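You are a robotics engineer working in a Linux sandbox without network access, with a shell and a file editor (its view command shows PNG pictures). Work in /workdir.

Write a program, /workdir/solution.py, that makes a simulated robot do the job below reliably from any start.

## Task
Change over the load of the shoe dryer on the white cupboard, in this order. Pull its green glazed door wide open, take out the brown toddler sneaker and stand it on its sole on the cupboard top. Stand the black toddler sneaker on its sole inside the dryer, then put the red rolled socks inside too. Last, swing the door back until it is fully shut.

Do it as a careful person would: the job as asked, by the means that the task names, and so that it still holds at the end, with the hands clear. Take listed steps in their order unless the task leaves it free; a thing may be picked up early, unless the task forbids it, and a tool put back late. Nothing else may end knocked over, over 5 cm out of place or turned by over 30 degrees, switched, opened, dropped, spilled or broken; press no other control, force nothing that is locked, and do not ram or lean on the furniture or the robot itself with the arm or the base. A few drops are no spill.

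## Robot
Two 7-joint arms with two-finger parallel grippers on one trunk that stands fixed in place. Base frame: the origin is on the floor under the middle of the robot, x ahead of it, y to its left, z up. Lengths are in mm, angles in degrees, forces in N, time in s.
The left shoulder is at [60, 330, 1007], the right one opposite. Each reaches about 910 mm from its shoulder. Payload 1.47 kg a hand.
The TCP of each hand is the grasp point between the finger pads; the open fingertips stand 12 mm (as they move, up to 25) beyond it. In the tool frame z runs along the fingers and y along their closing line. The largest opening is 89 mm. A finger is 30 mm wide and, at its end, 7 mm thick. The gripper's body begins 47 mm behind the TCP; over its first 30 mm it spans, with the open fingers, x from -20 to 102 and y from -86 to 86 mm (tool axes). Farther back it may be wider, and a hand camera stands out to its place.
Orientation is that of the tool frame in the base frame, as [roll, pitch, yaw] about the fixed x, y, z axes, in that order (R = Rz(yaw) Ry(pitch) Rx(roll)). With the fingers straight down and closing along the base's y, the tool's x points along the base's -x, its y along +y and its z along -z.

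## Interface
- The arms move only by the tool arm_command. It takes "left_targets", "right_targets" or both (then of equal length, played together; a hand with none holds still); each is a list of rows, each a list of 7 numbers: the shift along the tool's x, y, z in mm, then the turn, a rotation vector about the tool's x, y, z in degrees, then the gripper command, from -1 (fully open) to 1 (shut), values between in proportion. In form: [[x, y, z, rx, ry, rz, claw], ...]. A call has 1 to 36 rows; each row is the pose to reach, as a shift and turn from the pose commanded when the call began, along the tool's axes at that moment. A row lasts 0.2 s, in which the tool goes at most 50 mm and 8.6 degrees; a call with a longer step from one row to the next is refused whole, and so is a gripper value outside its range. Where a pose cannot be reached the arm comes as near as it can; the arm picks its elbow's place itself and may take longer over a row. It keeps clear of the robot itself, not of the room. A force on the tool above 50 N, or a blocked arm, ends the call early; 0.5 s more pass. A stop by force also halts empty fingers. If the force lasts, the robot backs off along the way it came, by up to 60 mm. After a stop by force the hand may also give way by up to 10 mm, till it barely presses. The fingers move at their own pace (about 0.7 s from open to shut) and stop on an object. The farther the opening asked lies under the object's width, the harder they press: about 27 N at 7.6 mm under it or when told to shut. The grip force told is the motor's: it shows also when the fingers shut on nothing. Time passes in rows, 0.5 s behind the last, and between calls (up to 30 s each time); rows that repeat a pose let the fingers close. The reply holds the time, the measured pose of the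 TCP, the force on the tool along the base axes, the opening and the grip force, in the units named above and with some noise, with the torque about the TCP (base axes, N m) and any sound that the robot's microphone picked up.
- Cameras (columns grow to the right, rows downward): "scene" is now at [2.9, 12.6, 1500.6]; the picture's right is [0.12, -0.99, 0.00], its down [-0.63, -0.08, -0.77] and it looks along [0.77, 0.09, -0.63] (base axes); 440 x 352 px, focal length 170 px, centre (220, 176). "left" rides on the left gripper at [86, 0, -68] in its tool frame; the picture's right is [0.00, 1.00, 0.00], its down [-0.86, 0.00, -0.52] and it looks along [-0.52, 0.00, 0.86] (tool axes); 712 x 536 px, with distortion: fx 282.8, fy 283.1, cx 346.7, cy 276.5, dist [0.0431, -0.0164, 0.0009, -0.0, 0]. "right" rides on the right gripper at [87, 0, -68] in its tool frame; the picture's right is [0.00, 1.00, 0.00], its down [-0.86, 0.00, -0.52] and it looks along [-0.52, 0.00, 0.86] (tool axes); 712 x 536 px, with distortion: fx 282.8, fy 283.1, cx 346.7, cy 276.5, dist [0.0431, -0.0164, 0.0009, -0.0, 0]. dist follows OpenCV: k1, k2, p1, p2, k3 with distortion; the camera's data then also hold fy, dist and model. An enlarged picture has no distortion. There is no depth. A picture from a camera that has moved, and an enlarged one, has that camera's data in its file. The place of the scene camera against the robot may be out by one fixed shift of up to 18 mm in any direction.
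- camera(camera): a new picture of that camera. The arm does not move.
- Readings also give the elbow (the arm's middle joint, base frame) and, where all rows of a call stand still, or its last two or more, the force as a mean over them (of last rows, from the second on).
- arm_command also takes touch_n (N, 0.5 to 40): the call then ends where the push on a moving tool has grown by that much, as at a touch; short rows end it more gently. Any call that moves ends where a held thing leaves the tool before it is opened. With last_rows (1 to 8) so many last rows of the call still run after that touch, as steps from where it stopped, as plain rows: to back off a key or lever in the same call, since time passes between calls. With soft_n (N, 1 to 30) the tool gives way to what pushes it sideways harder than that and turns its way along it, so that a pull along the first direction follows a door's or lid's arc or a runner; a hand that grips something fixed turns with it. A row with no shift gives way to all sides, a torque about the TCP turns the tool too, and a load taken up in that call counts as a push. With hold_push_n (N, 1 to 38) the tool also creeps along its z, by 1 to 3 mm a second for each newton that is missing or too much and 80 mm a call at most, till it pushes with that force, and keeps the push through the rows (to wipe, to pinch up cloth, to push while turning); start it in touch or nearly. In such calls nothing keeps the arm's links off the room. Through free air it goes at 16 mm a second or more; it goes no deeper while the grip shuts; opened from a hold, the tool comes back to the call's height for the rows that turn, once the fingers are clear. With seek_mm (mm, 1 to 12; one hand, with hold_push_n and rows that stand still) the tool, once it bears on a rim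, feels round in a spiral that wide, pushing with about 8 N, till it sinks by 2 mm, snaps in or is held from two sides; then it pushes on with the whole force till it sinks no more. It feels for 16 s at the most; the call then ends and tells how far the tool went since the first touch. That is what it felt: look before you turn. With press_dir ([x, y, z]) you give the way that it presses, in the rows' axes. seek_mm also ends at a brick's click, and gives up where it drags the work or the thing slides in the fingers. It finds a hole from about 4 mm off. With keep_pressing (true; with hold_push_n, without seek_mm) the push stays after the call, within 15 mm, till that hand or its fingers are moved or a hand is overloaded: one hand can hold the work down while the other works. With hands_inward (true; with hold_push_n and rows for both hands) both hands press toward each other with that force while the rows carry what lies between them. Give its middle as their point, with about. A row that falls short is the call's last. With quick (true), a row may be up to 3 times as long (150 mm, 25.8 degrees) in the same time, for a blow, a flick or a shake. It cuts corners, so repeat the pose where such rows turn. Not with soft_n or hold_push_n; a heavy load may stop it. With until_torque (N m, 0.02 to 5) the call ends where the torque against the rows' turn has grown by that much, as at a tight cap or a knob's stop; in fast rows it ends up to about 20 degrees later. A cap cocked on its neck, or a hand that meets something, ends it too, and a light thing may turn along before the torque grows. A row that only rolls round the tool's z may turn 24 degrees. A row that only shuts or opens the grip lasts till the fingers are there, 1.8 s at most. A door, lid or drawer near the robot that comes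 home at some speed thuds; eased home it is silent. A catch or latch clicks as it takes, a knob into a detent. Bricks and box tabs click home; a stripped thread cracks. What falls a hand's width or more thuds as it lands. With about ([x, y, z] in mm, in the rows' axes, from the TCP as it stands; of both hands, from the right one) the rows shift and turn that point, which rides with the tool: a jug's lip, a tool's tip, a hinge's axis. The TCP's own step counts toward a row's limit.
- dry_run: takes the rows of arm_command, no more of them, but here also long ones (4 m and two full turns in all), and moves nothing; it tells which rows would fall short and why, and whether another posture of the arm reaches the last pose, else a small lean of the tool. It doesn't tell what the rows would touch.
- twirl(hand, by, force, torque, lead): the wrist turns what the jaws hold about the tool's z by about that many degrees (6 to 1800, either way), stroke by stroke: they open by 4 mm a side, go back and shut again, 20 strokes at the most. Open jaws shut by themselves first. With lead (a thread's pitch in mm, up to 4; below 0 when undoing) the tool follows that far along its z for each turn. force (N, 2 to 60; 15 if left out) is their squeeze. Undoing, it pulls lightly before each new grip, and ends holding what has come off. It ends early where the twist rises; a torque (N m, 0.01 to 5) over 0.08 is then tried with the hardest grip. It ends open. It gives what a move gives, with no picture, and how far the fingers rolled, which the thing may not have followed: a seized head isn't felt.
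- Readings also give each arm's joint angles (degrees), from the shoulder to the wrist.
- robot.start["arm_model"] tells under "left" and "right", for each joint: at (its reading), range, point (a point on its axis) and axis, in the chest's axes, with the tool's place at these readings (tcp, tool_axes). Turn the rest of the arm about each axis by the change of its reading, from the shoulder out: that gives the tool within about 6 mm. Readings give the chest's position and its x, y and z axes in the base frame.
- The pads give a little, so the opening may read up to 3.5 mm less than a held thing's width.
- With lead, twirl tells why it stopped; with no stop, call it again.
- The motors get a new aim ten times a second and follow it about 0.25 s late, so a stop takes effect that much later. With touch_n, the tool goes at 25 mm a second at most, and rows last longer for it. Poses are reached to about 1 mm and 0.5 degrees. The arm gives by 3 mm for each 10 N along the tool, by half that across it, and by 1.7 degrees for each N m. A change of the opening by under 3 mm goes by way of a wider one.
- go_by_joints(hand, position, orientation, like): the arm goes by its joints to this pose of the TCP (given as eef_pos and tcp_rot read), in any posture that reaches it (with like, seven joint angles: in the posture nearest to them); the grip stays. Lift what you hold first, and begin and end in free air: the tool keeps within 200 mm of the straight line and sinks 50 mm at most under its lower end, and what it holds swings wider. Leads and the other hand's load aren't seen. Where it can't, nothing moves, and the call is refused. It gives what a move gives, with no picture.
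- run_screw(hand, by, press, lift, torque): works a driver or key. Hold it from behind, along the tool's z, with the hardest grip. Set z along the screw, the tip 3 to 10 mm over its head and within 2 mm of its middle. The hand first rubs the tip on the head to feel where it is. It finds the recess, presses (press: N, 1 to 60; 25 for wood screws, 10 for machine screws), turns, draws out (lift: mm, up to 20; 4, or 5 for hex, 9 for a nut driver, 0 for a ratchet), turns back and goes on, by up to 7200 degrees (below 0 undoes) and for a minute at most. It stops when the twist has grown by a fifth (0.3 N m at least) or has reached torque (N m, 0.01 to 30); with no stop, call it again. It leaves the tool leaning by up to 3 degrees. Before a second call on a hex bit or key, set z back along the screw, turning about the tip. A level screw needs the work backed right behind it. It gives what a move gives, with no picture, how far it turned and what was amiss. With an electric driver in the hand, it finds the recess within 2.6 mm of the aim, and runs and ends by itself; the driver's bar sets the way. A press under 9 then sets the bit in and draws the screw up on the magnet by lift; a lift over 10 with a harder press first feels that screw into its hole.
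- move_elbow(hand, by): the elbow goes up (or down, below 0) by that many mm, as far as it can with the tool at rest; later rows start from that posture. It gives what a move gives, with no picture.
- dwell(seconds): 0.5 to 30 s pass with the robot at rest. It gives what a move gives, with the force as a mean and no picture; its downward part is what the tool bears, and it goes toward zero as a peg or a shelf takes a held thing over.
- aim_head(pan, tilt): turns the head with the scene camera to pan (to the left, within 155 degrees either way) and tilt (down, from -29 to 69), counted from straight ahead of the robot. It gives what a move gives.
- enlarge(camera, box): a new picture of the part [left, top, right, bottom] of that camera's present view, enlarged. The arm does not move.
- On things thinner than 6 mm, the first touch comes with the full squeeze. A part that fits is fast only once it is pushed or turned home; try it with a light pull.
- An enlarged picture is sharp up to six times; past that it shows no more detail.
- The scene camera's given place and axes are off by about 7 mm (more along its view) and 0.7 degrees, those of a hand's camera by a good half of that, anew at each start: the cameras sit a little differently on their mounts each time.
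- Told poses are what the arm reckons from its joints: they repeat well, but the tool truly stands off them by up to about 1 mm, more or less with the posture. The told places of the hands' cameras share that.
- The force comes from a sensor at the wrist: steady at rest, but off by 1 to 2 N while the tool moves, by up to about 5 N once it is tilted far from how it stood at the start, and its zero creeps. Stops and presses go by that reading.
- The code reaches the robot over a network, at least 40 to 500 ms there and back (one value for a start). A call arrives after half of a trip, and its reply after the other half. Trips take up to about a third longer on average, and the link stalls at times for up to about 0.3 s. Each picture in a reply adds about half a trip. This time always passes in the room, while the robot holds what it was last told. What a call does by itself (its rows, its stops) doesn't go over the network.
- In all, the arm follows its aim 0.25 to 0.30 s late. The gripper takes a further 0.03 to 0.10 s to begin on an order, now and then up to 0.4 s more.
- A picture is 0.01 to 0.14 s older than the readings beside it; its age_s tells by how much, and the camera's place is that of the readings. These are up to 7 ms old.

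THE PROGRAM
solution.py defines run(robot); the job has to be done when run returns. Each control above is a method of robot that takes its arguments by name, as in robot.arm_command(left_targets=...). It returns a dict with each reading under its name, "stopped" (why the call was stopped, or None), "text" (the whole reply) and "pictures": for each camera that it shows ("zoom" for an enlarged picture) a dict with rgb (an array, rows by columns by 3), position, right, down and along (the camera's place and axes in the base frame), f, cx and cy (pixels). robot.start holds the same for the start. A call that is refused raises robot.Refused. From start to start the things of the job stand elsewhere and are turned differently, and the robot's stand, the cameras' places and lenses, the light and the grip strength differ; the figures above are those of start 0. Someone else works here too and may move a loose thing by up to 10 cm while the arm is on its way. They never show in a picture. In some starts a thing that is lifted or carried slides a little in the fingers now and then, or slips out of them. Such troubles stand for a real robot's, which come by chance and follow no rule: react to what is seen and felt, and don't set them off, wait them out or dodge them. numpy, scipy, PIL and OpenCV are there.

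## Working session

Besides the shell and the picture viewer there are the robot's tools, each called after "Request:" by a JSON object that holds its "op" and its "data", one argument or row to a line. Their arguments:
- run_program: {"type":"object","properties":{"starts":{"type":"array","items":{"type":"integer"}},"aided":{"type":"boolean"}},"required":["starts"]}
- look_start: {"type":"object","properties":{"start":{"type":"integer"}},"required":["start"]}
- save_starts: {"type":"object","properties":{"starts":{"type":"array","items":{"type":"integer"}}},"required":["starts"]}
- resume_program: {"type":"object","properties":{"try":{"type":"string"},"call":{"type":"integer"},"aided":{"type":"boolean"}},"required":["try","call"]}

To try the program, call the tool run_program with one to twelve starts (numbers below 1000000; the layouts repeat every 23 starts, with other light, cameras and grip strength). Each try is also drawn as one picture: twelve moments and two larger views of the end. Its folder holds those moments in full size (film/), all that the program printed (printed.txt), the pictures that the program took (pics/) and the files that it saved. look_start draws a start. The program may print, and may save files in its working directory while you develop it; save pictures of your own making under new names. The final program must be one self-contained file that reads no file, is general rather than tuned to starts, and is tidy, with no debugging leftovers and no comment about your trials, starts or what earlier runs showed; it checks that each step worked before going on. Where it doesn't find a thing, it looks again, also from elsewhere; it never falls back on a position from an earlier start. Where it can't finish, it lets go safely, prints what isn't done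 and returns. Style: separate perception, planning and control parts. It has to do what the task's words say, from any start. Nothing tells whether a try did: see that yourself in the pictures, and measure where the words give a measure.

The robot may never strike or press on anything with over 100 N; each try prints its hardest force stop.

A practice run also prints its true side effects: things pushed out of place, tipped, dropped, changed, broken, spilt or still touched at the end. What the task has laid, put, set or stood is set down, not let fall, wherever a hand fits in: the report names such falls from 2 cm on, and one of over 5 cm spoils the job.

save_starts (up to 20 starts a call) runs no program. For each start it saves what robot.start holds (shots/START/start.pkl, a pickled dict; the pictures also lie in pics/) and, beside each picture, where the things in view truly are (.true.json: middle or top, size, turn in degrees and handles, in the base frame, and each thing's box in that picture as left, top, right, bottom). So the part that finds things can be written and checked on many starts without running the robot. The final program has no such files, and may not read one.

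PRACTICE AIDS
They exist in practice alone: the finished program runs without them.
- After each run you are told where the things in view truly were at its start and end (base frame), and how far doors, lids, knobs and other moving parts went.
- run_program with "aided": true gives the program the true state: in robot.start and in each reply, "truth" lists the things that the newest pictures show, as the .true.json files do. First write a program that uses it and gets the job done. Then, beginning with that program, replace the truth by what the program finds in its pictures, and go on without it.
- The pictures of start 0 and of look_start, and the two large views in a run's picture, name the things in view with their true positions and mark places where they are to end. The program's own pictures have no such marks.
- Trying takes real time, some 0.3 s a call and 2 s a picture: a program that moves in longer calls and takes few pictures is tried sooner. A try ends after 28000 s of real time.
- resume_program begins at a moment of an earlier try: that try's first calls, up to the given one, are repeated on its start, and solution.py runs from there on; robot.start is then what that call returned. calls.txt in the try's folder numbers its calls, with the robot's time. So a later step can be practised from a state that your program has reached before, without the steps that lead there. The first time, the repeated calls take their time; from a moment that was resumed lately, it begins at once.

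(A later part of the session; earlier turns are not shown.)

```bash
cd /workdir; grep -h -E "PLAN|MOVED|LOST|FALLEN|NO VIEW|layout" runs/012_start*/printed.txt | cut -c1-200; sed -n '/PLAN 1 brown/,/NO PLAN/p' runs/012_start12/printed.txt | cut -c1-330
```

```text
layout 10
PLAN 1 brown sneaker right 23 x,h [ 0. 30.] pitch 147 skew 10.0 goal [ 898. -262.  800.] -150.0
PLAN 2 black sneaker right 57 x,h [-34.  38.] pitch 20 skew 38.0 goal [ 651. -167.  800.] 15.0
PLAN 1 black sneaker left 22 x,h [-17.  46.] pitch 45 skew 0.0 goal [734. 180. 836.] 0.0
PLAN 1 red socks right 8 x,h [-17.  30.] pitch 45 skew 0.0 goal [706.  60. 836.] 0.0
layout 12
PLAN 1 brown sneaker right 41 x,h [-17.  50.] pitch 160 skew 12.0 goal [ 848. -281.  800.] -135.0
LOST  a turn about the tool's z of: [230.0, -130.0]
NO PLAN brown sneaker
NO PLAN black sneaker
NO PLAN red socks
layout 13
PLAN 1 brown sneaker left 48 x,h [15. 26.] pitch 147 skew 0.0 goal [ 663. -112.  800.] 120.0
PLAN 1 black sneaker left 37 x,h [-17.  54.] pitch 33 skew 20.0 goal [754.5 389.6 836. ] 12.0
PLAN 1 red socks left 32 x,h [-17.  42.] pitch 135 skew 16.0 goal [718.8 251.3 836. ] 177.0
layout 5
PLAN 1 brown sneaker right 21 x,h [15. 26.] pitch 147 skew 0.0 goal [ 848. -212.  800.] -120.0
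PLAN 1 black sneaker right 25 x,h [-17.  46.] pitch 45 skew 0.0 goal [684.2 210.  836. ] 15.0
PLAN 1 red socks right 12 x,h [-17.  30.] pitch 33 skew 0.0 goal [656.  90. 836.] 0.0
layout 7
PLAN 1 brown sneaker left 15 x,h [15. 26.] pitch 147 skew 0.0 goal [701. -98. 800.] 180.0
PLAN 1 black sneaker right 29 x,h [15. 26.] pitch 135 skew 0.0 goal [764.5 130.  836. ] -150.0
PLAN 1 red socks right 32 x,h [-17.  30.] pitch 33 skew 10.0 goal [747.8 230.  836. ] 15.0
layout 8
PLAN 1 brown sneaker right 23 x,h [30. 26.] pitch 147 skew 0.0 goal [ 651. -198.  800.] -150.0
PLAN 2 black sneaker right 28 x,h [30. 26.] pitch 108 skew 16.0 goal [ 822. -236.  800.] 180.0
PLAN 1 black sneaker right 16 x,h [ 0. 26.] pitch 135 skew 0.0 goal [734. 110. 836.] 180.0
LOST t joints allow a turn about the tool's z of: [200.0, -240.0]
PLAN 1 black sneaker right 16 x,h [ 0. 26.] pitch 135 skew 0.0 goal [734. 110. 836.] 180.0
PLAN 1 red socks right 11 x,h [-17.  30.] pitch 45 skew 0.0 goal [706. -10. 836.] 0.0
PLAN 1 brown sneaker right 41 x,h [-17.  50.] pitch 160 skew 12.0 goal [ 848. -281.  800.] -135.0
62.6 l J [490.2, 267.8, 1168.0] F [-0.2, 0.3, -0.2] w 88.8 0.0
64.2 l J [357.9, 469.6, 1283.1] F [0.3, 0.0, -0.1] w 88.8 0.1
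66.1 r 1 [358.2, -469.1, 1282.7] F [0.4, -0.1, 0.0] w 88.4 0.0
73.2 r J [556.4, -38.9, 1226.3] F [0.1, 0.2, 0.0] w 88.4 0.2
75.0 r J [362.7, 219.4, 1128.1] F [0.2, 0.7, 0.2] w 88.4 0.0
76.7 r J [532.9, 114.8, 914.8] F [0.2, 0.2, 0.1] w 88.4 0.2
77.6 r J [569.3, 70.6, 936.9] F [0.0, 0.5, 0.0] w 88.4 0.1
   SHOT 10 right hover
   T brown sneaker [680.0, 70.0, 869.0] -180.0 tilt 0 [836.0, 902.0]
79.5 r 6 [653.0, 69.1, 937.8] F [0.2, 0.3, 0.1] w 88.4 0.1
   SHOT 11 right near
   T brown sneaker [680.0, 70.0, 869.0] -180.0 tilt 0 [836.0, 902.0]
82.8 r 7 [696.9, 69.9, 891.1] F [0.4, 0.3, 0.0] w 88.4 0.1
   T brown sneaker [680.0, 70.0, 869.0] -180.0 tilt 0 [836.0, 902.0] in hand [-26.1  -4.7  -8.5]
84.0 r 1 [696.8, 70.0, 891.3] F [0.0, 0.0, 0.2] w 39.3 27.6
   T brown sneaker [680.0, 67.0, 869.0] 177.0 tilt 0 [836.0, 902.0] in hand [-26.8  -1.7  -8.1]
85.2 r 3 [696.7, 70.1, 913.2] F [0.1, -0.6, 1.9] w 31.7 27.2
   T brown sneaker [686.0, 64.0, 870.0] -178.0 tilt 2 [835.0, 904.0] in hand [-44.6  -3.    4.7]
87.6 r 25 [515.4, -7.7, 911.5] F [1.5, -0.8, 0.0] w 0.0 20.5 stopped in row 10 (right hand): the held thing left the tool; the commanded pose is now the measured one
   T brown sneaker [544.0, 39.0, 850.0] 141.0 tilt 27 [788.0, 913.0] in hand [-37.9 -58.4  43.9]
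   SHOT 12 right held
LOST  a turn about the tool's z of: [230.0, -130.0]
chest position: [0.1, -0.5, 1007.0]
chest axes: [[1.0, -0.0002, -0.0002], [0.0002, 1.0, 0.0005], [0.0002, -0.0005, 1.0]]
head pan, tilt: [3.4, 50.1]
stopped in row 10 (right hand): the held thing left the tool; the commanded pose is now the measured one
0, 34.0, 117.7, 65.5, -79.9, -45.2]
right_elbow: [242.0, -183.0, 1192.0]
chest position: [0.0, -0.0, 1007.0]
chest axes: [[1.0, 0.0, 0.0], [0.0, 1.0, 0.0], [0.0, 0.0, 1.0]]
head pan, tilt: [3.4, 50.1]
   SHOT 13 right lost
   T brown sneaker [544.0, 39.0, 850.0] 141.0 tilt 27 [788.0, 913.0]
   SHOT 14 scene lost
   T brown sneaker [544.0, 39.0, 850.0] 141.0 tilt 27 [788.0, 913.0]
90.8 r 3 [467.9, -1.2, 928.6] F [0.3, 0.2, 0.0] w 0.0 20.8
92.5 r 1 [468.0, -1.2, 928.5] F [0.2, 0.2, 0.0] w 88.4 0.1
95.5 r J [405.5, -2.6, 1192.3] F [0.5, 0.5, 0.1] w 88.4 0.0
97.6 r J [506.6, -251.4, 1019.2] F [0.2, 0.4, 0.0] w 88.4 0.0
   SHOT 15 right lost
   T brown sneaker [544.0, 39.0, 850.0] 141.0 tilt 27 [788.0, 913.0]
NO PLAN brown sneaker
```

View /workdir/runs/012_start12/film.png

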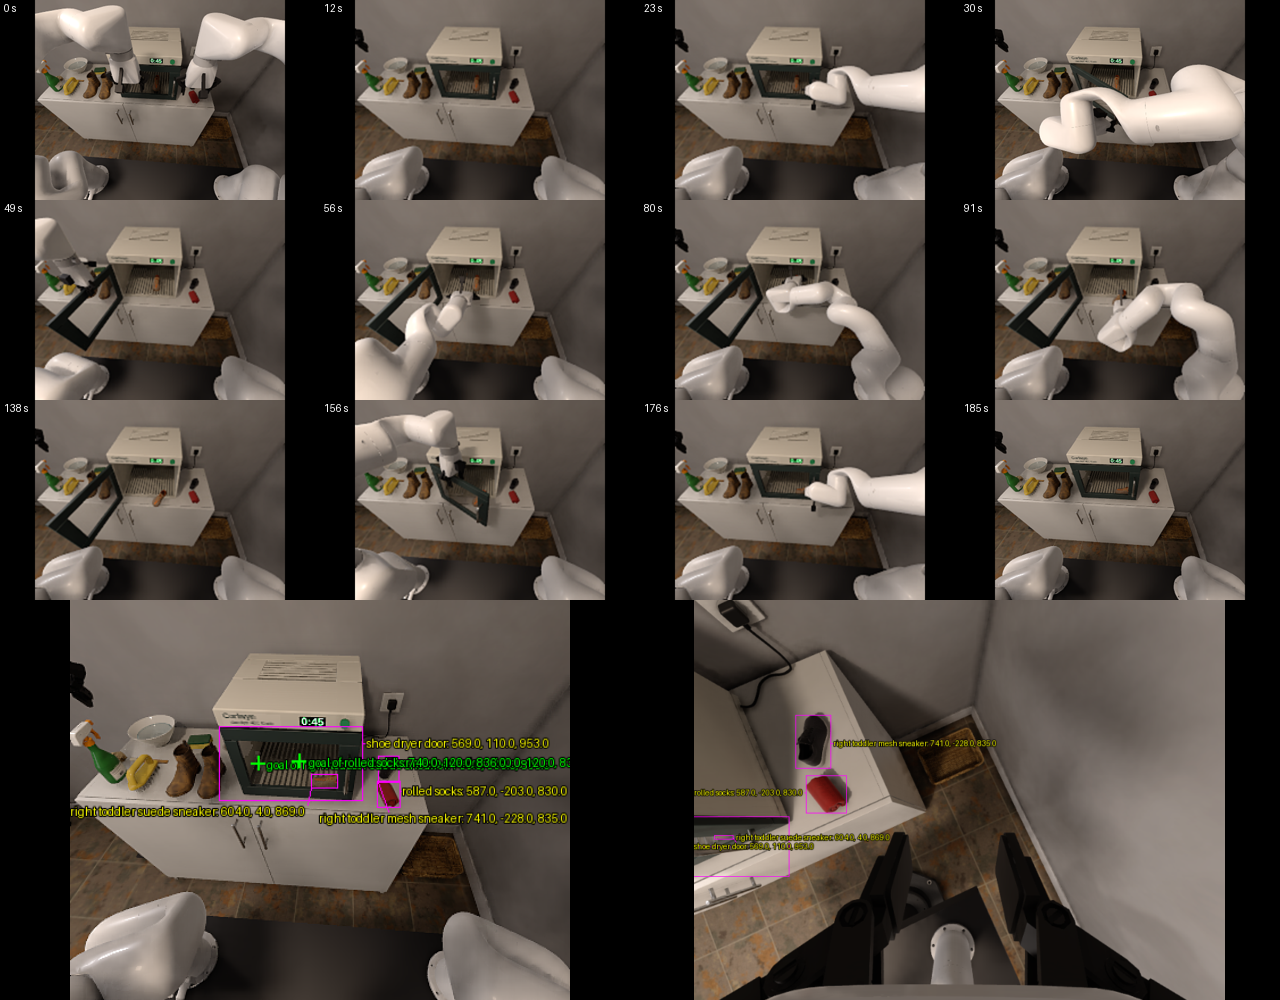

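```bash
cd /workdir; sed -n '/PLAN 2 black/,/PLAN 1 red/p' runs/012_start8/printed.txt | cut -c1-250
```

```text
PLAN 2 black sneaker right 28 x,h [30. 26.] pitch 108 skew 16.0 goal [ 822. -236.  800.] 180.0
97.0 r J [721.5, -351.5, 939.8] F [-0.3, -0.6, -1.2] w 88.8 0.1
98.8 r J [737.2, -388.7, 950.2] F [0.2, -0.1, -1.1] w 88.8 0.0
100.5 r J [749.8, -387.6, 915.8] F [0.1, 0.2, -0.4] w 88.8 0.0
102.2 r J [745.6, -393.4, 925.0] F [-0.3, -0.1, 0.0] w 88.8 0.0
   SHOT 14 right hover
   T black sneaker [781.0, -344.0, 835.0] -86.0 tilt 0 [800.0, 870.0]
104.0 r 4 [776.7, -394.5, 887.7] F [-0.2, 0.2, 0.1] w 88.8 0.1
   SHOT 15 right near
   T black sneaker [781.0, -344.0, 835.0] -86.0 tilt 0 [800.0, 870.0]
107.4 r 6 [783.6, -373.8, 832.7] F [-0.1, -0.1, -0.1] w 88.8 0.0
   T black sneaker [781.0, -344.0, 835.0] -86.0 tilt 0 [800.0, 870.0] in hand [28.5  5.1  8. ]
109.2 r 1 [783.5, -374.1, 832.7] F [-0.1, -0.2, 0.3] w 60.0 27.9
   T black sneaker [785.0, -340.0, 835.0] -83.0 tilt 0 [800.0, 870.0] in hand [31.2 10.  10. ]
110.6 r 3 [783.1, -374.1, 851.7] F [-0.2, 0.0, -1.0] w 60.0 27.3
   T black sneaker [784.0, -340.0, 854.0] -83.0 tilt 0 [819.0, 889.0] in hand [31.3  9.4  9.9]
114.3 r 15 [792.6, -234.9, 845.0] F [0.1, -0.4, -1.1] w 60.0 27.6
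   T black sneaker [825.0, -244.0, 845.0] 173.0 tilt 12 [803.0, 888.0] in hand [30.8  9.1 10.1]
   SHOT 16 right held
116.2 r 9 [792.5, -236.2, 839.3] F [0.1, -0.3, 0.2] w 60.0 27.8 stopped in row 4 (right hand): the force on the tool changed by as much as was asked; the commanded pose now lies on the row's line, as far along as t
   T black sneaker [825.0, -246.0, 839.0] 174.0 tilt 12 [797.0, 882.0] in hand [30.8  9.8 10.5]
117.5 r 1 [792.5, -236.2, 839.3] F [-0.2, -0.2, -0.3] w 88.8 0.0
   T black sneaker [825.0, -238.0, 835.0] 174.0 tilt 0 [800.0, 870.0] in hand [29.5  1.8 14.2]
119.5 r 6 [773.8, -235.8, 925.2] F [0.1, -0.2, -0.1] w 88.8 0.1
   SHOT 17 right left
   T black sneaker [825.0, -238.0, 835.0] 174.0 tilt 0 [800.0, 870.0]
PLAN 1 black sneaker right 16 x,h [ 0. 26.] pitch 135 skew 0.0 goal [734. 110. 836.] 180.0
122.1 r 1 [773.7, -235.5, 925.0] F [0.1, -0.2, -0.4] w 76.0 0.1
124.2 r J [692.3, -226.9, 1013.0] F [0.1, -0.1, -0.2] w 76.0 0.0
127.0 r J [783.3, -234.2, 925.2] F [-0.3, -0.3, -1.0] w 76.0 0.0
   SHOT 18 right hover
   T black sneaker [825.0, -238.0, 835.0] 174.0 tilt 0 [800.0, 870.0]
129.0 r 4 [782.8, -233.1, 868.5] F [-0.2, -0.4, -0.8] w 76.0 0.0
   SHOT 19 right near
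   T black sneaker [825.0, -238.0, 835.0] 174.0 tilt 0 [800.0, 870.0]
132.4 r 7 [824.4, -238.0, 825.3] F [-0.4, -0.8, -0.7] w 76.0 0.1
   T black sneaker [825.0, -238.0, 835.0] 174.0 tilt 0 [800.0, 870.0] in hand [ 7.3 -0.1 -6.5]
134.3 r 1 [824.2, -238.1, 826.8] F [-0.1, -0.4, 1.3] w 53.6 27.7
   T black sneaker [825.0, -240.0, 835.0] 173.0 tilt 0 [800.0, 870.0] in hand [ 6.5  1.9 -5.1]
136.8 r 9 [825.0, -238.3, 904.9] F [0.1, -0.8, -0.9] w 0.0 20.6 stopped in row 9 (right hand): the held thing left the tool; the commanded pose is now the measured one
   T black sneaker [824.0, -240.0, 835.0] 173.0 tilt 0 [800.0, 870.0] in hand [-50.2   2.1  48.7]
LOST t joints allow a turn about the tool's z of: [200.0, -240.0]
chest position: [-0.3, -0.0, 1007.0]
chest axes: [[1.0, 0.0, 0.0001], [0.0, 1.0, 0.0], [-0.0001, 0.0, 1.0]]
head pan, tilt: [3.1, 46.4]
stopped in row 9 (right hand): the held thing left the tool; the commanded pose is now the measured one
44.5, -23.8, 88.4, 9.1, 6.7, 13.5]
right_elbow: [283.0, -240.1, 1182.0]
chest position: [-0.2, -0.0, 1007.0]
chest axes: [[1.0, 0.0, 0.0], [0.0, 1.0, 0.0], [0.0, 0.0, 1.0]]
head pan, tilt: [3.1, 46.4]
   SHOT 20 right lost
   T black sneaker [824.0, -240.0, 835.0] 173.0 tilt 0 [800.0, 870.0]
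   SHOT 21 scene lost
   T black sneaker [824.0, -240.0, 835.0] 173.0 tilt 0 [800.0, 870.0]
140.6 r 3 [789.2, -234.8, 940.0] F [-0.3, -0.7, -0.9] w 0.0 20.6
142.3 r 1 [789.4, -234.7, 939.8] F [-0.4, -0.4, -1.1] w 88.3 0.1
144.6 r J [555.8, -303.5, 1017.8] F [0.0, -0.6, -0.9] w 88.3 0.0
   SHOT 22 right lost
   T black sneaker [824.0, -240.0, 835.0] 173.0 tilt 0 [800.0, 870.0]
PLAN 1 black sneaker right 16 x,h [ 0. 26.] pitch 135 skew 0.0 goal [734. 110. 836.] 180.0
147.3 r 1 [556.0, -303.5, 1017.7] F [-0.2, -0.3, -0.7] w 76.5 0.0
149.3 r J [782.0, -234.3, 925.0] F [-0.5, -0.7, -1.0] w 76.5 0.0
   SHOT 23 right hover
   T black sneaker [824.0, -240.0, 835.0] 173.0 tilt 0 [800.0, 870.0]
151.2 r 4 [781.8, -235.5, 868.2] F [-0.2, -0.3, -0.9] w 76.5 0.1
   SHOT 24 right near
   T black sneaker [824.0, -240.0, 835.0] 173.0 tilt 0 [800.0, 870.0]
154.6 r 6 [825.0, -239.5, 827.0] F [-0.3, -0.4, -1.1] w 76.5 0.1
   T black sneaker [824.0, -240.0, 835.0] 173.0 tilt 0 [800.0, 870.0] in hand [ 5.   0.6 -6.3]
156.4 r 1 [824.7, -239.7, 827.3] F [0.3, -0.6, 1.4] w 53.1 27.9
   T black sneaker [824.0, -241.0, 835.0] 173.0 tilt 0 [800.0, 870.0] in hand [ 5.1  1.4 -5.8]
159.0 r 9 [823.7, -239.8, 915.7] F [-0.3, -0.3, -2.0] w 53.1 27.9
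   T black sneaker [823.0, -241.0, 923.0] 172.0 tilt 1 [888.0, 959.0] in hand [ 4.8  1.3 -5.5]
165.1 r 27 [733.3, 109.6, 882.1] F [-0.3, -0.3, -1.4] w 53.1 28.4
   T black sneaker [732.0, 108.0, 890.0] 179.0 tilt 0 [855.0, 925.0] in hand [ 4.7  1.6 -6.5]
   SHOT 25 right held
167.8 r 10 [734.2, 110.2, 863.5] F [0.6, -0.4, -0.6] w 53.1 27.4 stopped in row 9 (right hand): the force on the tool changed by as much as was asked; the commanded pose now lies on the row's line, as far along as t
   T black sneaker [734.0, 108.0, 871.0] 179.0 tilt 0 [836.0, 906.0] in hand [ 5.2  2.2 -5.4]
169.2 r 1 [734.2, 110.2, 863.4] F [0.3, -0.8, -1.1] w 88.8 0.1
   T black sneaker [734.0, 108.0, 871.0] 179.0 tilt 0 [836.0, 906.0] in hand [ 5.2  2.2 -5.5]
171.7 r 8 [620.2, 109.1, 907.1] F [-0.1, -0.2, -1.1] w 88.8 0.1
   SHOT 26 right left
   T black sneaker [734.0, 108.0, 871.0] 179.0 tilt 0 [836.0, 906.0]
PLAN 1 red socks right 11 x,h [-17.  30.] pitch 45 skew 0.0 goal [706. -10. 836.] 0.0
```

```bash
cd /workdir; for s in 5 7 10 13; do echo == $s; grep -E "PLAN|in hand|  T |2[0-9]\.[0-9]( |$)" runs/012_start$s/printed.txt | grep -v " J " | grep -v "w 12\.\|w 11\.\|w 2[78]\." | cut -c1-150; done
```

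```text
== 5
PLAN 1 brown sneaker right 21 x,h [15. 26.] pitch 147 skew 0.0 goal [ 848. -212.  800.] -120.0
   T brown sneaker [680.0, 120.0, 869.0] -180.0 tilt 0 [836.0, 902.0]
   T brown sneaker [680.0, 120.0, 869.0] -180.0 tilt 0 [836.0, 902.0]
   T brown sneaker [680.0, 120.0, 869.0] -180.0 tilt 0 [836.0, 902.0] in hand [14.   0.   9.2]
105.1 r 1 [664.9, 119.8, 862.2] F [0.3, 0.0, 0.2] w 54.3 27.9
   T brown sneaker [681.0, 117.0, 869.0] -180.0 tilt 0 [836.0, 903.0] in hand [14.5  2.8  9.8]
106.7 r 3 [665.0, 119.5, 881.8] F [0.1, 0.1, -0.9] w 54.3 27.6
   T brown sneaker [681.0, 117.0, 889.0] -180.0 tilt 1 [855.0, 923.0] in hand [14.7  2.6  9.5]
114.1 r 32 [839.9, -225.2, 915.0] F [0.5, -0.2, -0.8] w 53.2 23.6
   T brown sneaker [850.0, -216.0, 921.0] -123.0 tilt 1 [886.0, 955.0] in hand [12.1  4.   7.7]
121.0 r 27 [840.6, -224.9, 827.8] F [0.1, 0.2, 0.5] w 53.2 24.2 stopped in row 25 (right hand): the force on the tool changed by as much as was asked;
   T brown sneaker [850.0, -216.0, 834.0] -122.0 tilt 1 [800.0, 867.0] in hand [11.9  3.7  7.1]
122.6 r 1 [840.6, -224.9, 827.8] F [0.0, 0.1, 0.1] w 88.7 0.1
   T brown sneaker [850.0, -216.0, 833.0] -122.0 tilt 0 [800.0, 866.0] in hand [11.1  3.7  7.6]
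125.3 r 8 [815.0, -268.0, 925.2] F [-0.1, 0.1, -0.3] w 88.7 0.2
   T brown sneaker [850.0, -216.0, 833.0] -122.0 tilt 0 [800.0, 866.0]
PLAN 1 black sneaker right 25 x,h [-17.  46.] pitch 45 skew 0.0 goal [684.2 210.  836. ] 15.0
   T black sneaker [732.0, -185.0, 835.0] 41.0 tilt 0 [800.0, 870.0]
   T black sneaker [732.0, -185.0, 835.0] 41.0 tilt 0 [800.0, 870.0]
   T black sneaker [732.0, -185.0, 835.0] 41.0 tilt 0 [800.0, 870.0] in hand [ 4.9  0.5 19.8]
146.9 r 1 [718.8, -196.4, 846.0] F [0.6, 0.2, 0.0] w 41.2 27.9
   T black sneaker [733.0, -184.0, 835.0] 38.0 tilt 1 [800.0, 871.0] in hand [ 5.7 -0.  21.1]
149.7 r 9 [718.9, -196.4, 935.8] F [0.4, 0.0, -1.0] w 41.2 27.3
   T black sneaker [733.0, -184.0, 925.0] 38.0 tilt 1 [890.0, 961.0] in hand [ 5.6 -0.1 20.9]
155.7 r 25 [667.7, 206.3, 903.2] F [0.2, 0.1, -1.1] w 40.9 26.6
   T black sneaker [688.0, 212.0, 892.0] 14.0 tilt 5 [851.0, 933.0] in hand [ 7.  -0.2 22.8]
158.9 r 10 [668.3, 205.8, 885.4] F [0.3, -0.2, 0.2] w 40.9 26.9 stopped in row 8 (right hand): the force on the tool changed by as much as was asked; 
   T black sneaker [688.0, 211.0, 874.0] 14.0 tilt 5 [833.0, 914.0] in hand [ 6.3  0.  22.5]
   T black sneaker [686.0, 213.0, 871.0] 14.0 tilt 0 [836.0, 906.0] in hand [ 3.2 -3.  23.7]
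   T black sneaker [686.0, 213.0, 871.0] 14.0 tilt 0 [836.0, 906.0]
PLAN 1 red socks right 12 x,h [-17.  30.] pitch 33 skew 0.0 goal [656.  90. 836.] 0.0
   T red socks [579.0, -139.0, 830.0] 106.0 tilt 0 [800.0, 859.0]
   T red socks [579.0, -139.0, 830.0] 106.0 tilt 0 [800.0, 859.0]
   T red socks [579.0, -139.0, 830.0] 106.0 tilt 0 [800.0, 859.0] in hand [ 8.8 -0.2 14. ]
190.3 r 1 [584.7, -155.5, 832.2] F [0.9, -1.3, 4.4] w 43.5 22.1
   T red socks [579.0, -136.0, 830.0] 106.0 tilt 0 [800.0, 859.0] in hand [ 9.1 -0.1 18.3]
192.6 r 6 [582.7, -154.2, 883.9] F [-0.2, 0.0, -0.6] w 41.2 24.1
   T red socks [577.0, -135.0, 881.0] 106.0 tilt 1 [851.0, 911.0] in hand [ 8.5 -0.2 18.3]
198.7 r 25 [639.0, 90.4, 886.2] F [0.2, 0.1, -0.6] w 41.2 23.7
   T red socks [661.0, 89.0, 883.0] 0.0 tilt 0 [853.0, 913.0] in hand [ 9.3  1.5 20.2]
202.0 r 10 [639.2, 89.5, 868.6] F [0.6, 0.1, 0.2] w 41.2 24.8 stopped in row 8 (right hand): the force on the tool changed by as much as was asked; th
   T red socks [661.0, 88.0, 866.0] 0.0 tilt 0 [836.0, 896.0] in hand [ 9.6  1.6 19.7]
   T red socks [661.0, 88.0, 866.0] 0.0 tilt 1 [836.0, 896.0] in hand [ 9.9  1.7 19.8]
   T red socks [661.0, 88.0, 866.0] 0.0 tilt 0 [836.0, 896.0]
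== 7
24.6 r 1 [568.1, -0.1, 1009.4] F [-0.1, -0.2, -0.1] w 49.9 0.0
26.2 r 5 [617.5, -0.5, 958.5] F [-0.2, -0.2, -0.1] w 49.9 0.0
PLAN 1 brown sneaker left 15 x,h [15. 26.] pitch 147 skew 0.0 goal [701. -98. 800.] 180.0
   T brown sneaker [780.0, 120.0, 869.0] -180.0 tilt 0 [836.0, 902.0]
   T brown sneaker [780.0, 120.0, 869.0] -180.0 tilt 0 [836.0, 902.0]
   T brown sneaker [780.0, 120.0, 869.0] -180.0 tilt 0 [836.0, 902.0] in hand [15.4 -0.8  8.5]
75.8 l 1 [764.5, 119.4, 860.9] F [-0.2, -0.2, 0.0] w 54.3 27.9
   T brown sneaker [781.0, 117.0, 869.0] 180.0 tilt 0 [836.0, 902.0] in hand [15.8  2.3  9.4]
77.1 l 3 [764.9, 120.3, 881.5] F [-0.1, -0.1, -0.6] w 54.3 28.0
   T brown sneaker [781.0, 118.0, 890.0] -180.0 tilt 0 [857.0, 923.0] in hand [15.9  2.3  8.8]
81.0 l 16 [686.8, -99.5, 882.0] F [0.0, -0.2, -0.5] w 53.7 25.9
   T brown sneaker [702.0, -103.0, 890.0] 179.0 tilt 1 [856.0, 924.0] in hand [15.   3.5  8.4]
85.3 l 19 [685.6, -97.5, 825.6] F [0.4, -0.3, 0.4] w 53.7 25.1 stopped in row 18 (left hand): the force on the tool changed by as much as was asked; t
   T brown sneaker [701.0, -101.0, 833.0] 179.0 tilt 1 [800.0, 867.0] in hand [14.6  3.5  8.9]
   T brown sneaker [701.0, -101.0, 833.0] 179.0 tilt 0 [800.0, 866.0] in hand [14.6  3.5  9. ]
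   T brown sneaker [701.0, -101.0, 833.0] 179.0 tilt 0 [800.0, 866.0]
PLAN 1 black sneaker right 29 x,h [15. 26.] pitch 135 skew 0.0 goal [764.5 130.  836. ] -150.0
   T black sneaker [841.0, -158.0, 835.0] -114.0 tilt 0 [800.0, 870.0]
   T black sneaker [841.0, -158.0, 835.0] -114.0 tilt 0 [800.0, 870.0]
   T black sneaker [841.0, -158.0, 835.0] -114.0 tilt 0 [800.0, 870.0] in hand [17.3 -0.1  5.1]
109.8 r 1 [834.9, -173.0, 828.0] F [-0.6, -1.2, 2.6] w 58.3 27.6
   T black sneaker [842.0, -157.0, 835.0] -114.0 tilt 0 [800.0, 870.0] in hand [17.3 -0.1  7.5]
112.4 r 9 [835.0, -170.9, 914.9] F [0.0, 0.1, -1.2] w 58.3 28.0
   T black sneaker [842.0, -155.0, 922.0] -113.0 tilt 0 [887.0, 957.0] in hand [17.3 -0.   7.3]
117.6 r 22 [751.6, 122.8, 880.5] F [0.3, -0.1, -1.3] w 56.1 27.9
   T black sneaker [764.0, 127.0, 887.0] -153.0 tilt 1 [851.0, 924.0] in hand [13.7  2.6  4.4]
119.7 r 9 [752.0, 121.9, 864.7] F [0.8, -0.4, 0.2] w 56.1 27.2 stopped in row 7 (right hand): the force on the tool changed by as much as was asked; t
   T black sneaker [764.0, 126.0, 871.0] -153.0 tilt 1 [836.0, 907.0] in hand [13.3  2.5  4.3]
121.0 r 1 [752.0, 121.9, 864.6] F [0.2, -0.1, 0.0] w 88.9 0.0
   T black sneaker [764.0, 126.0, 871.0] -154.0 tilt 0 [836.0, 906.0] in hand [13.3  2.5  4.3]
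123.0 r 7 [669.9, 99.9, 907.2] F [0.0, 0.0, -0.4] w 88.9 0.0
   T black sneaker [764.0, 126.0, 871.0] -154.0 tilt 0 [836.0, 906.0]
PLAN 1 red socks right 32 x,h [-17.  30.] pitch 33 skew 10.0 goal [747.8 230.  836. ] 15.0
   T red socks [727.0, -214.0, 830.0] 102.0 tilt 0 [800.0, 859.0]
   T red socks [727.0, -214.0, 830.0] 102.0 tilt 0 [800.0, 859.0]
   T red socks [727.0, -214.0, 830.0] 102.0 tilt 0 [800.0, 859.0] in hand [ 9.2 -3.3 13.9]
139.7 r 1 [730.8, -231.2, 832.0] F [0.3, -0.2, 4.1] w 49.9 21.7
   T red socks [728.0, -209.0, 830.0] 102.0 tilt 1 [799.0, 860.0] in hand [10.4 -2.1 19.8]
141.6 r 6 [729.9, -230.2, 884.2] F [0.3, 0.2, -0.5] w 48.8 25.0
   T red socks [727.0, -208.0, 882.0] 100.0 tilt 0 [852.0, 912.0] in hand [10.2 -2.2 19.9]
148.4 r 31 [729.4, 225.9, 883.4] F [0.1, -0.1, -0.4] w 48.8 25.1
   T red socks [745.0, 236.0, 881.0] 24.0 tilt 1 [851.0, 912.0] in hand [ 7.8 -5.6 16.1]
150.7 r 9 [731.4, 225.2, 867.6] F [0.5, 0.1, 0.8] w 48.8 25.5 stopped in row 7 (right hand): the force on the tool changed by as much as was asked; th
   T red socks [747.0, 235.0, 866.0] 24.0 tilt 1 [836.0, 896.0] in hand [ 8.2 -5.4 15.7]
   T red socks [747.0, 234.0, 866.0] 23.0 tilt 0 [836.0, 895.0] in hand [ 8.4 -3.8 16.2]
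   T red socks [747.0, 235.0, 866.0] 23.0 tilt 0 [836.0, 895.0]
== 10
24.2 r 1 [518.6, -50.4, 1008.5] F [0.2, 0.2, 0.8] w 50.2 0.0
25.8 r 5 [567.3, -49.9, 959.0] F [0.6, -0.2, 0.5] w 50.2 0.0
PLAN 1 brown sneaker right 23 x,h [ 0. 30.] pitch 147 skew 10.0 goal [ 898. -262.  800.] -150.0
   T brown sneaker [730.0, 70.0, 869.0] -180.0 tilt 0 [836.0, 902.0]
   T brown sneaker [730.0, 70.0, 869.0] -180.0 tilt 0 [836.0, 902.0]
   T brown sneaker [730.0, 70.0, 869.0] -180.0 tilt 0 [836.0, 902.0] in hand [ 2.2  0.1 -1.3]
90.7 r 1 [730.4, 69.4, 866.6] F [0.7, -0.1, 1.4] w 49.8 27.9
   T brown sneaker [730.0, 68.0, 869.0] -178.0 tilt 0 [836.0, 902.0] in hand [ 1.7  1.3 -1.8]
92.1 r 3 [729.9, 70.3, 885.4] F [0.4, 0.5, 0.2] w 49.8 27.6
   T brown sneaker [729.0, 69.0, 888.0] -178.0 tilt 0 [855.0, 921.0] in hand [ 1.6  1.1 -2.3]
98.0 r 26 [899.7, -261.5, 919.1] F [-0.1, 0.6, 0.3] w 49.8 28.1
   T brown sneaker [900.0, -263.0, 922.0] -158.0 tilt 0 [888.0, 955.0] in hand [ 2.2  1.4 -2. ]
104.0 r 27 [898.4, -261.6, 830.8] F [0.3, 0.4, 1.8] w 49.8 27.5 stopped in row 25 (right hand): the force on the tool changed by as much as was asked;
   T brown sneaker [898.0, -263.0, 833.0] -158.0 tilt 0 [800.0, 867.0] in hand [ 1.3  1.  -2.1]
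   T brown sneaker [898.0, -263.0, 833.0] -158.0 tilt 0 [800.0, 866.0] in hand [ 1.3  1.  -2.1]
   T brown sneaker [898.0, -263.0, 833.0] -158.0 tilt 0 [800.0, 866.0]
PLAN 2 black sneaker right 57 x,h [-34.  38.] pitch 20 skew 38.0 goal [ 651. -167.  800.] 15.0
   T black sneaker [774.0, -134.0, 835.0] 4.0 tilt 0 [800.0, 870.0]
120.7 r 4 [688.7, -160.6, 868.8] F [0.0, 0.6, 1.4] w 88.5 0.1
   T black sneaker [774.0, -134.0, 835.0] 4.0 tilt 0 [800.0, 870.0]
123.9 r 6 [740.4, -136.4, 850.1] F [-0.1, 0.3, 1.1] w 88.5 0.0
   T black sneaker [774.0, -134.0, 835.0] 4.0 tilt 0 [800.0, 870.0] in hand [-9.4  9.2 34.5]
125.7 r 1 [741.3, -136.9, 855.3] F [1.1, -0.1, 7.2] w 46.4 26.1
   T black sneaker [776.0, -128.0, 836.0] 21.0 tilt 3 [799.0, 873.0] in hand [-10.    2.9  39.3]
127.5 r 3 [738.8, -135.5, 864.4] F [-0.1, 0.1, 0.9] w 41.0 25.3
   T black sneaker [771.0, -126.0, 842.0] 26.0 tilt 9 [802.0, 881.0] in hand [-11.8   0.6  38.6]
129.4 r 6 [619.4, -176.4, 862.9] F [2.8, 1.3, 7.4] w 40.3 23.8
   T black sneaker [652.0, -167.0, 840.0] 9.0 tilt 13 [797.0, 884.0] in hand [-10.5  -0.8  39.5]
130.8 r 11 [618.6, -176.8, 863.1] F [-0.3, 0.2, 2.0] w 40.3 23.7 stopped in row 3 (right hand): the force on the tool changed by as much as was asked;
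   T black sneaker [651.0, -168.0, 840.0] 9.0 tilt 13 [797.0, 883.0] in hand [-10.6  -0.3  39.4]
   T black sneaker [649.0, -162.0, 835.0] 15.0 tilt 0 [800.0, 870.0] in hand [-15.2  -5.7  40.7]
   T black sneaker [649.0, -162.0, 835.0] 15.0 tilt 0 [800.0, 870.0]
PLAN 1 black sneaker left 22 x,h [-17.  46.] pitch 45 skew 0.0 goal [734. 180. 836.] 0.0
   T black sneaker [649.0, -162.0, 835.0] 15.0 tilt 0 [800.0, 870.0]
   T black sneaker [649.0, -162.0, 835.0] 15.0 tilt 0 [800.0, 870.0]
   T black sneaker [649.0, -162.0, 835.0] 15.0 tilt 0 [800.0, 870.0] in hand [ 4.7  1.1 19.7]
161.2 l 1 [632.9, -165.7, 845.9] F [-0.1, 0.0, -0.7] w 42.6 27.6
   T black sneaker [650.0, -159.0, 835.0] 14.0 tilt 0 [800.0, 870.0] in hand [ 5.2 -2.1 20.6]
163.1 l 6 [632.6, -166.9, 902.2] F [0.0, -0.1, -2.1] w 42.6 27.3
   T black sneaker [649.0, -160.0, 891.0] 14.0 tilt 0 [856.0, 926.0] in hand [ 4.6 -2.4 20.4]
167.8 l 20 [716.0, 180.4, 903.5] F [0.1, -0.2, -1.6] w 40.7 27.3
   T black sneaker [734.0, 182.0, 892.0] -2.0 tilt 3 [854.0, 930.0] in hand [ 4.6 -1.5 20.9]
170.2 l 10 [717.0, 180.4, 884.0] F [0.1, 0.2, -0.8] w 40.7 27.7 stopped in row 8 (left hand): the force on the tool changed by as much as was asked; t
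   T black sneaker [735.0, 182.0, 872.0] -2.0 tilt 2 [835.0, 910.0] in hand [ 4.2 -1.6 21.2]
   T black sneaker [735.0, 183.0, 871.0] -2.0 tilt 0 [836.0, 906.0] in hand [ 3.8 -2.5 21.8]
   T black sneaker [735.0, 183.0, 871.0] -2.0 tilt 0 [836.0, 906.0]
PLAN 1 red socks right 8 x,h [-17.  30.] pitch 45 skew 0.0 goal [706.  60. 836.] 0.0
   T red socks [732.0, -261.0, 830.0] -16.0 tilt 0 [800.0, 859.0]
   T red socks [732.0, -261.0, 830.0] -16.0 tilt 0 [800.0, 859.0]
   T red socks [732.0, -261.0, 830.0] -16.0 tilt 0 [800.0, 859.0] in hand [12.4  0.6 12.2]
195.2 r 1 [716.0, -255.7, 832.8] F [-0.9, 0.3, 6.3] w 43.3 21.5
   T red socks [736.0, -261.0, 830.0] -16.0 tilt 0 [800.0, 859.0] in hand [12.6 -0.4 16.7]
197.1 r 6 [716.2, -256.4, 883.3] F [0.4, 0.4, 0.3] w 41.0 24.2
   T red socks [736.0, -262.0, 880.0] -16.0 tilt 1 [850.0, 910.0] in hand [12.3 -0.1 16.8]
201.3 r 18 [688.0, 60.1, 884.5] F [0.0, 0.2, 0.2] w 41.0 24.9
   T red socks [708.0, 60.0, 882.0] 0.0 tilt 4 [849.0, 915.0] in hand [12.4  0.2 15.9]
203.4 r 9 [688.4, 60.2, 869.8] F [0.6, 0.2, 1.6] w 41.0 25.5 stopped in row 6 (right hand): the force on the tool changed by as much as was asked; the
   T red socks [709.0, 60.0, 867.0] 0.0 tilt 5 [834.0, 901.0] in hand [12.5  0.1 16.6]
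   T red socks [709.0, 60.0, 866.0] 0.0 tilt 0 [836.0, 895.0] in hand [12.2  0.1 17.1]
   T red socks [709.0, 60.0, 866.0] 0.0 tilt 0 [836.0, 895.0]
== 13
28.6 r 1 [526.5, 137.9, 1008.6] F [0.7, 0.6, -1.5] w 49.9 0.1
PLAN 1 brown sneaker left 48 x,h [15. 26.] pitch 147 skew 0.0 goal [ 663. -112.  800.] 120.0
   T brown sneaker [744.0, 259.0, 869.0] 177.0 tilt 0 [836.0, 902.0]
   T brown sneaker [744.0, 259.0, 869.0] 177.0 tilt 0 [836.0, 902.0]
   T brown sneaker [744.0, 259.0, 869.0] 177.0 tilt 0 [836.0, 902.0] in hand [14.5  0.8  9.5]
90.7 l 1 [728.5, 260.6, 862.3] F [-0.7, -0.4, 0.5] w 54.1 28.0
   T brown sneaker [743.0, 258.0, 869.0] 177.0 tilt 0 [836.0, 902.0] in hand [13.6  2.   8.6]
92.1 l 3 [729.2, 259.6, 880.9] F [-0.8, -0.1, -0.5] w 54.1 27.9
   T brown sneaker [744.0, 257.0, 888.0] 176.0 tilt 0 [855.0, 921.0] in hand [14.1  1.8  8.6]
97.0 l 20 [654.4, -98.5, 882.5] F [-0.3, 0.1, -0.8] w 53.6 27.1
   T brown sneaker [660.0, -112.0, 889.0] 120.0 tilt 0 [856.0, 923.0] in hand [13.4  1.9  8.6]
101.8 l 19 [655.2, -99.4, 826.5] F [-0.7, 0.3, -0.1] w 53.6 27.5 stopped in row 17 (left hand): the force on the tool changed by as much as was asked;
   T brown sneaker [661.0, -113.0, 833.0] 120.0 tilt 0 [800.0, 866.0] in hand [13.4  1.8  8.8]
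   T brown sneaker [661.0, -113.0, 833.0] 120.0 tilt 0 [800.0, 866.0] in hand [13.4  1.8  8.8]
   T brown sneaker [661.0, -113.0, 833.0] 120.0 tilt 0 [800.0, 866.0]
PLAN 1 black sneaker left 37 x,h [-17.  54.] pitch 33 skew 20.0 goal [754.5 389.6 836. ] 12.0
   T black sneaker [779.0, 39.0, 835.0] -3.0 tilt 0 [800.0, 870.0]
   T black sneaker [779.0, 39.0, 835.0] -3.0 tilt 0 [800.0, 870.0]
120.0 l 6 [761.5, 39.8, 853.8] F [-0.9, -0.6, 0.4] w 88.9 0.2
   T black sneaker [779.0, 39.0, 835.0] -3.0 tilt 0 [800.0, 870.0] in hand [-7.   5.7 24.1]
122.0 l 1 [761.1, 37.5, 857.0] F [-2.8, -1.0, 3.9] w 38.5 27.4
   T black sneaker [780.0, 44.0, 836.0] 12.0 tilt 3 [800.0, 873.0] in hand [-6.9 -0.9 28.1]
124.1 l 6 [762.5, 41.5, 906.6] F [-0.6, -0.1, -0.5] w 37.7 25.1
   T black sneaker [781.0, 49.0, 885.0] 14.0 tilt 4 [848.0, 923.0] in hand [-7.1 -1.7 28.5]
130.0 l 25 [736.9, 386.4, 910.8] F [-0.8, -0.2, -0.3] w 37.7 25.2
   T black sneaker [756.0, 392.0, 890.0] 9.0 tilt 4 [853.0, 927.0] in hand [-6.7 -1.4 28. ]
132.7 l 10 [737.3, 386.3, 893.5] F [-0.8, 0.1, 1.0] w 37.7 24.3 stopped in row 7 (left hand): the force on the tool changed by as much as was asked; t
   T black sneaker [756.0, 392.0, 872.0] 9.0 tilt 4 [836.0, 909.0] in hand [-7.6 -1.6 28. ]
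   T black sneaker [756.0, 394.0, 871.0] 9.0 tilt 0 [836.0, 906.0] in hand [-8.  -4.  29.7]
   T black sneaker [756.0, 394.0, 871.0] 9.0 tilt 0 [836.0, 906.0]
PLAN 1 red socks left 32 x,h [-17.  42.] pitch 135 skew 16.0 goal [718.8 251.3 836. ] 177.0
   T red socks [761.0, -116.0, 830.0] 126.0 tilt 0 [800.0, 859.0]
   T red socks [761.0, -116.0, 830.0] 126.0 tilt 0 [800.0, 859.0]
   T red socks [761.0, -116.0, 830.0] 126.0 tilt 0 [800.0, 859.0] in hand [-23.4  -7.8  -0. ]
162.1 l 1 [770.3, -130.3, 850.0] F [-1.4, -0.4, 2.6] w 48.1 22.5
   T red socks [762.0, -122.0, 830.0] 122.0 tilt 2 [799.0, 861.0] in hand [-22.1  -4.4   5.4]
164.6 l 8 [770.9, -130.2, 928.8] F [-0.3, 0.0, -0.4] w 46.0 23.6
   T red socks [763.0, -123.0, 909.0] 121.0 tilt 2 [878.0, 940.0] in hand [-21.3  -3.8   6.2]
169.5 l 20 [736.9, 250.3, 898.8] F [-0.6, 0.0, 0.1] w 46.0 24.2
   T red socks [726.0, 255.0, 879.0] 162.0 tilt 15 [840.0, 918.0] in hand [-21.9  -3.9   6. ]
172.0 l 10 [736.7, 250.9, 886.4] F [-0.8, 0.3, 0.6] w 46.0 23.1 stopped in row 6 (left hand): the force on the tool changed by as much as was asked; t
   T red socks [726.0, 255.0, 867.0] 163.0 tilt 15 [827.0, 906.0] in hand [-21.4  -3.5   6. ]
   T red socks [724.0, 253.0, 867.0] 164.0 tilt 19 [827.0, 906.0] in hand [-22.7  -1.8   4.7]
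   T red socks [724.0, 253.0, 867.0] 164.0 tilt 19 [827.0, 906.0]
224.0 r 1 [330.2, 270.2, 1008.6] F [1.0, 0.8, -0.9] w 49.7 0.0
225.8 r 5 [374.5, 251.2, 959.4] F [1.0, 0.4, -1.0] w 49.7 0.0
```

```bash
cd /workdir; cat dev/sheet.py dev/pl.py dev/lib.py; grep SHOT runs/012_start5/printed.txt | tr -s ' ' | tr '\n' ';'; python3 dev/sheet.py 4 420 runs/012_start5/shot0[0-9].pkl runs/012_start5/shot1[0-5].pkl
```

```text
import sys,cv2,numpy as np,pickle,glob
def sheet(ims,cols,out,w=None):
    H=max(i.shape[0] for i in ims);W=max(i.shape[1] for i in ims)
    ims=[cv2.copyMakeBorder(i,0,H-i.shape[0],0,W-i.shape[1],0) for i in ims]
    while len(ims)%cols: ims.append(ims[0]*0)
    m=np.vstack([np.hstack(ims[i:i+cols]) for i in range(0,len(ims),cols)])
    if w: m=cv2.resize(m,None,fx=w/m.shape[1],fy=w/m.shape[1],interpolation=cv2.INTER_AREA)
    cv2.imwrite(out,m)
if __name__=='__main__':
    fs=sys.argv[3:];ims=[]
    for f in fs:
        im=pickle.load(open(f,'rb'))['rgb'][:,:,::-1].copy() if f.endswith('pkl') else cv2.imread(f)
        if im.shape[1]!=712: im=cv2.resize(im,(int(im.shape[1]*536/im.shape[0]),536),interpolation=cv2.INTER_CUBIC)
        cv2.putText(im,f.split('/')[-1][:-4],(5,25),0,0.9,(0,255,255),2);ims.append(im)
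    sheet(ims,int(sys.argv[1]),'dev/sheet.png',int(sys.argv[2]))
# picture helpers for development
def load(f):
    p=pickle.load(open(f,'rb'));return p
def cam_of(p):
    C=shift(*p['position']);C[:3,:3]=np.c_[p['right'],p['down'],p['along']];return C
def proj(p,P):
    q=transform(invert(cam_of(p)),np.array(P,float));x,y=q[...,0]/q[...,2],q[...,1]/q[...,2]
    k=p.get('dist',[0]*5);r=x*x+y*y;s=1+k[0]*r+k[1]*r*r
    return np.stack([p['f']*(x*s+2*k[2]*x*y)+p['cx'],p.get('fy',p['f'])*(y*s+k[2]*(r+2*y*y))+p['cy']],-1)
def rectify(p,F,xs,ys,z):
    X,Y=np.meshgrid(xs,ys,indexing='ij');uv=proj(p,transform(F,np.stack([X,Y,X*0+z],-1))).astype(np.float32)
    return cv2.remap(p['rgb'][:,:,::-1].copy(),uv[...,0],uv[...,1],cv2.INTER_LINEAR)
import glob,json,time,pickle,sys
for _f in sorted(glob.glob('/workdir/dev/src/*.py')): exec(compile(open(_f).read(),_f,'exec'))
np.set_printoptions(precision=1,suppress=True,linewidth=170)
exec(open('/workdir/dev/truth.py').read())
def start_truth(s):
    return [t for c in ['scene','left','right'] for t in json.load(open(f'/workdir/shots/{s}/pics/000_{c}.true.json'))['things']]
 SHOT 0 scene parked; SHOT 1 scene parked; SHOT 2 right top; SHOT 3 left door hover; SHOT 4 left door left; SHOT 5 scene door left; SHOT 6 left door hover; SHOT 7 left door left; SHOT 8 scene door left; SHOT 9 left rack; SHOT 10 right hover; SHOT 11 right near; SHOT 12 right held; SHOT 13 right left; SHOT 14 right hover; SHOT 15 right near; SHOT 16 right held; SHOT 17 right left; SHOT 18 right hover; SHOT 19 right near; SHOT 20 right held; SHOT 21 right left; SHOT 22 left rack; SHOT 23 right top; SHOT 24 left door hover; SHOT 25 left door left; SHOT 26 scene door left; SHOT 27 right door hover; SHOT 28 right door left; SHOT 29 scene door left; SHOT 30 scene end;
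```

View /workdir/dev/sheet.png

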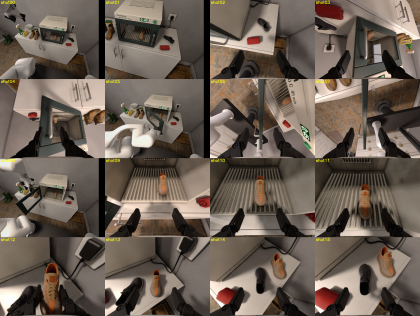

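```bash
cd /workdir; python3 dev/sheet.py 4 1900 runs/012_start5/shot0[0-9].pkl runs/012_start5/shot1[0-5].pkl
```

```text
(no output)
```

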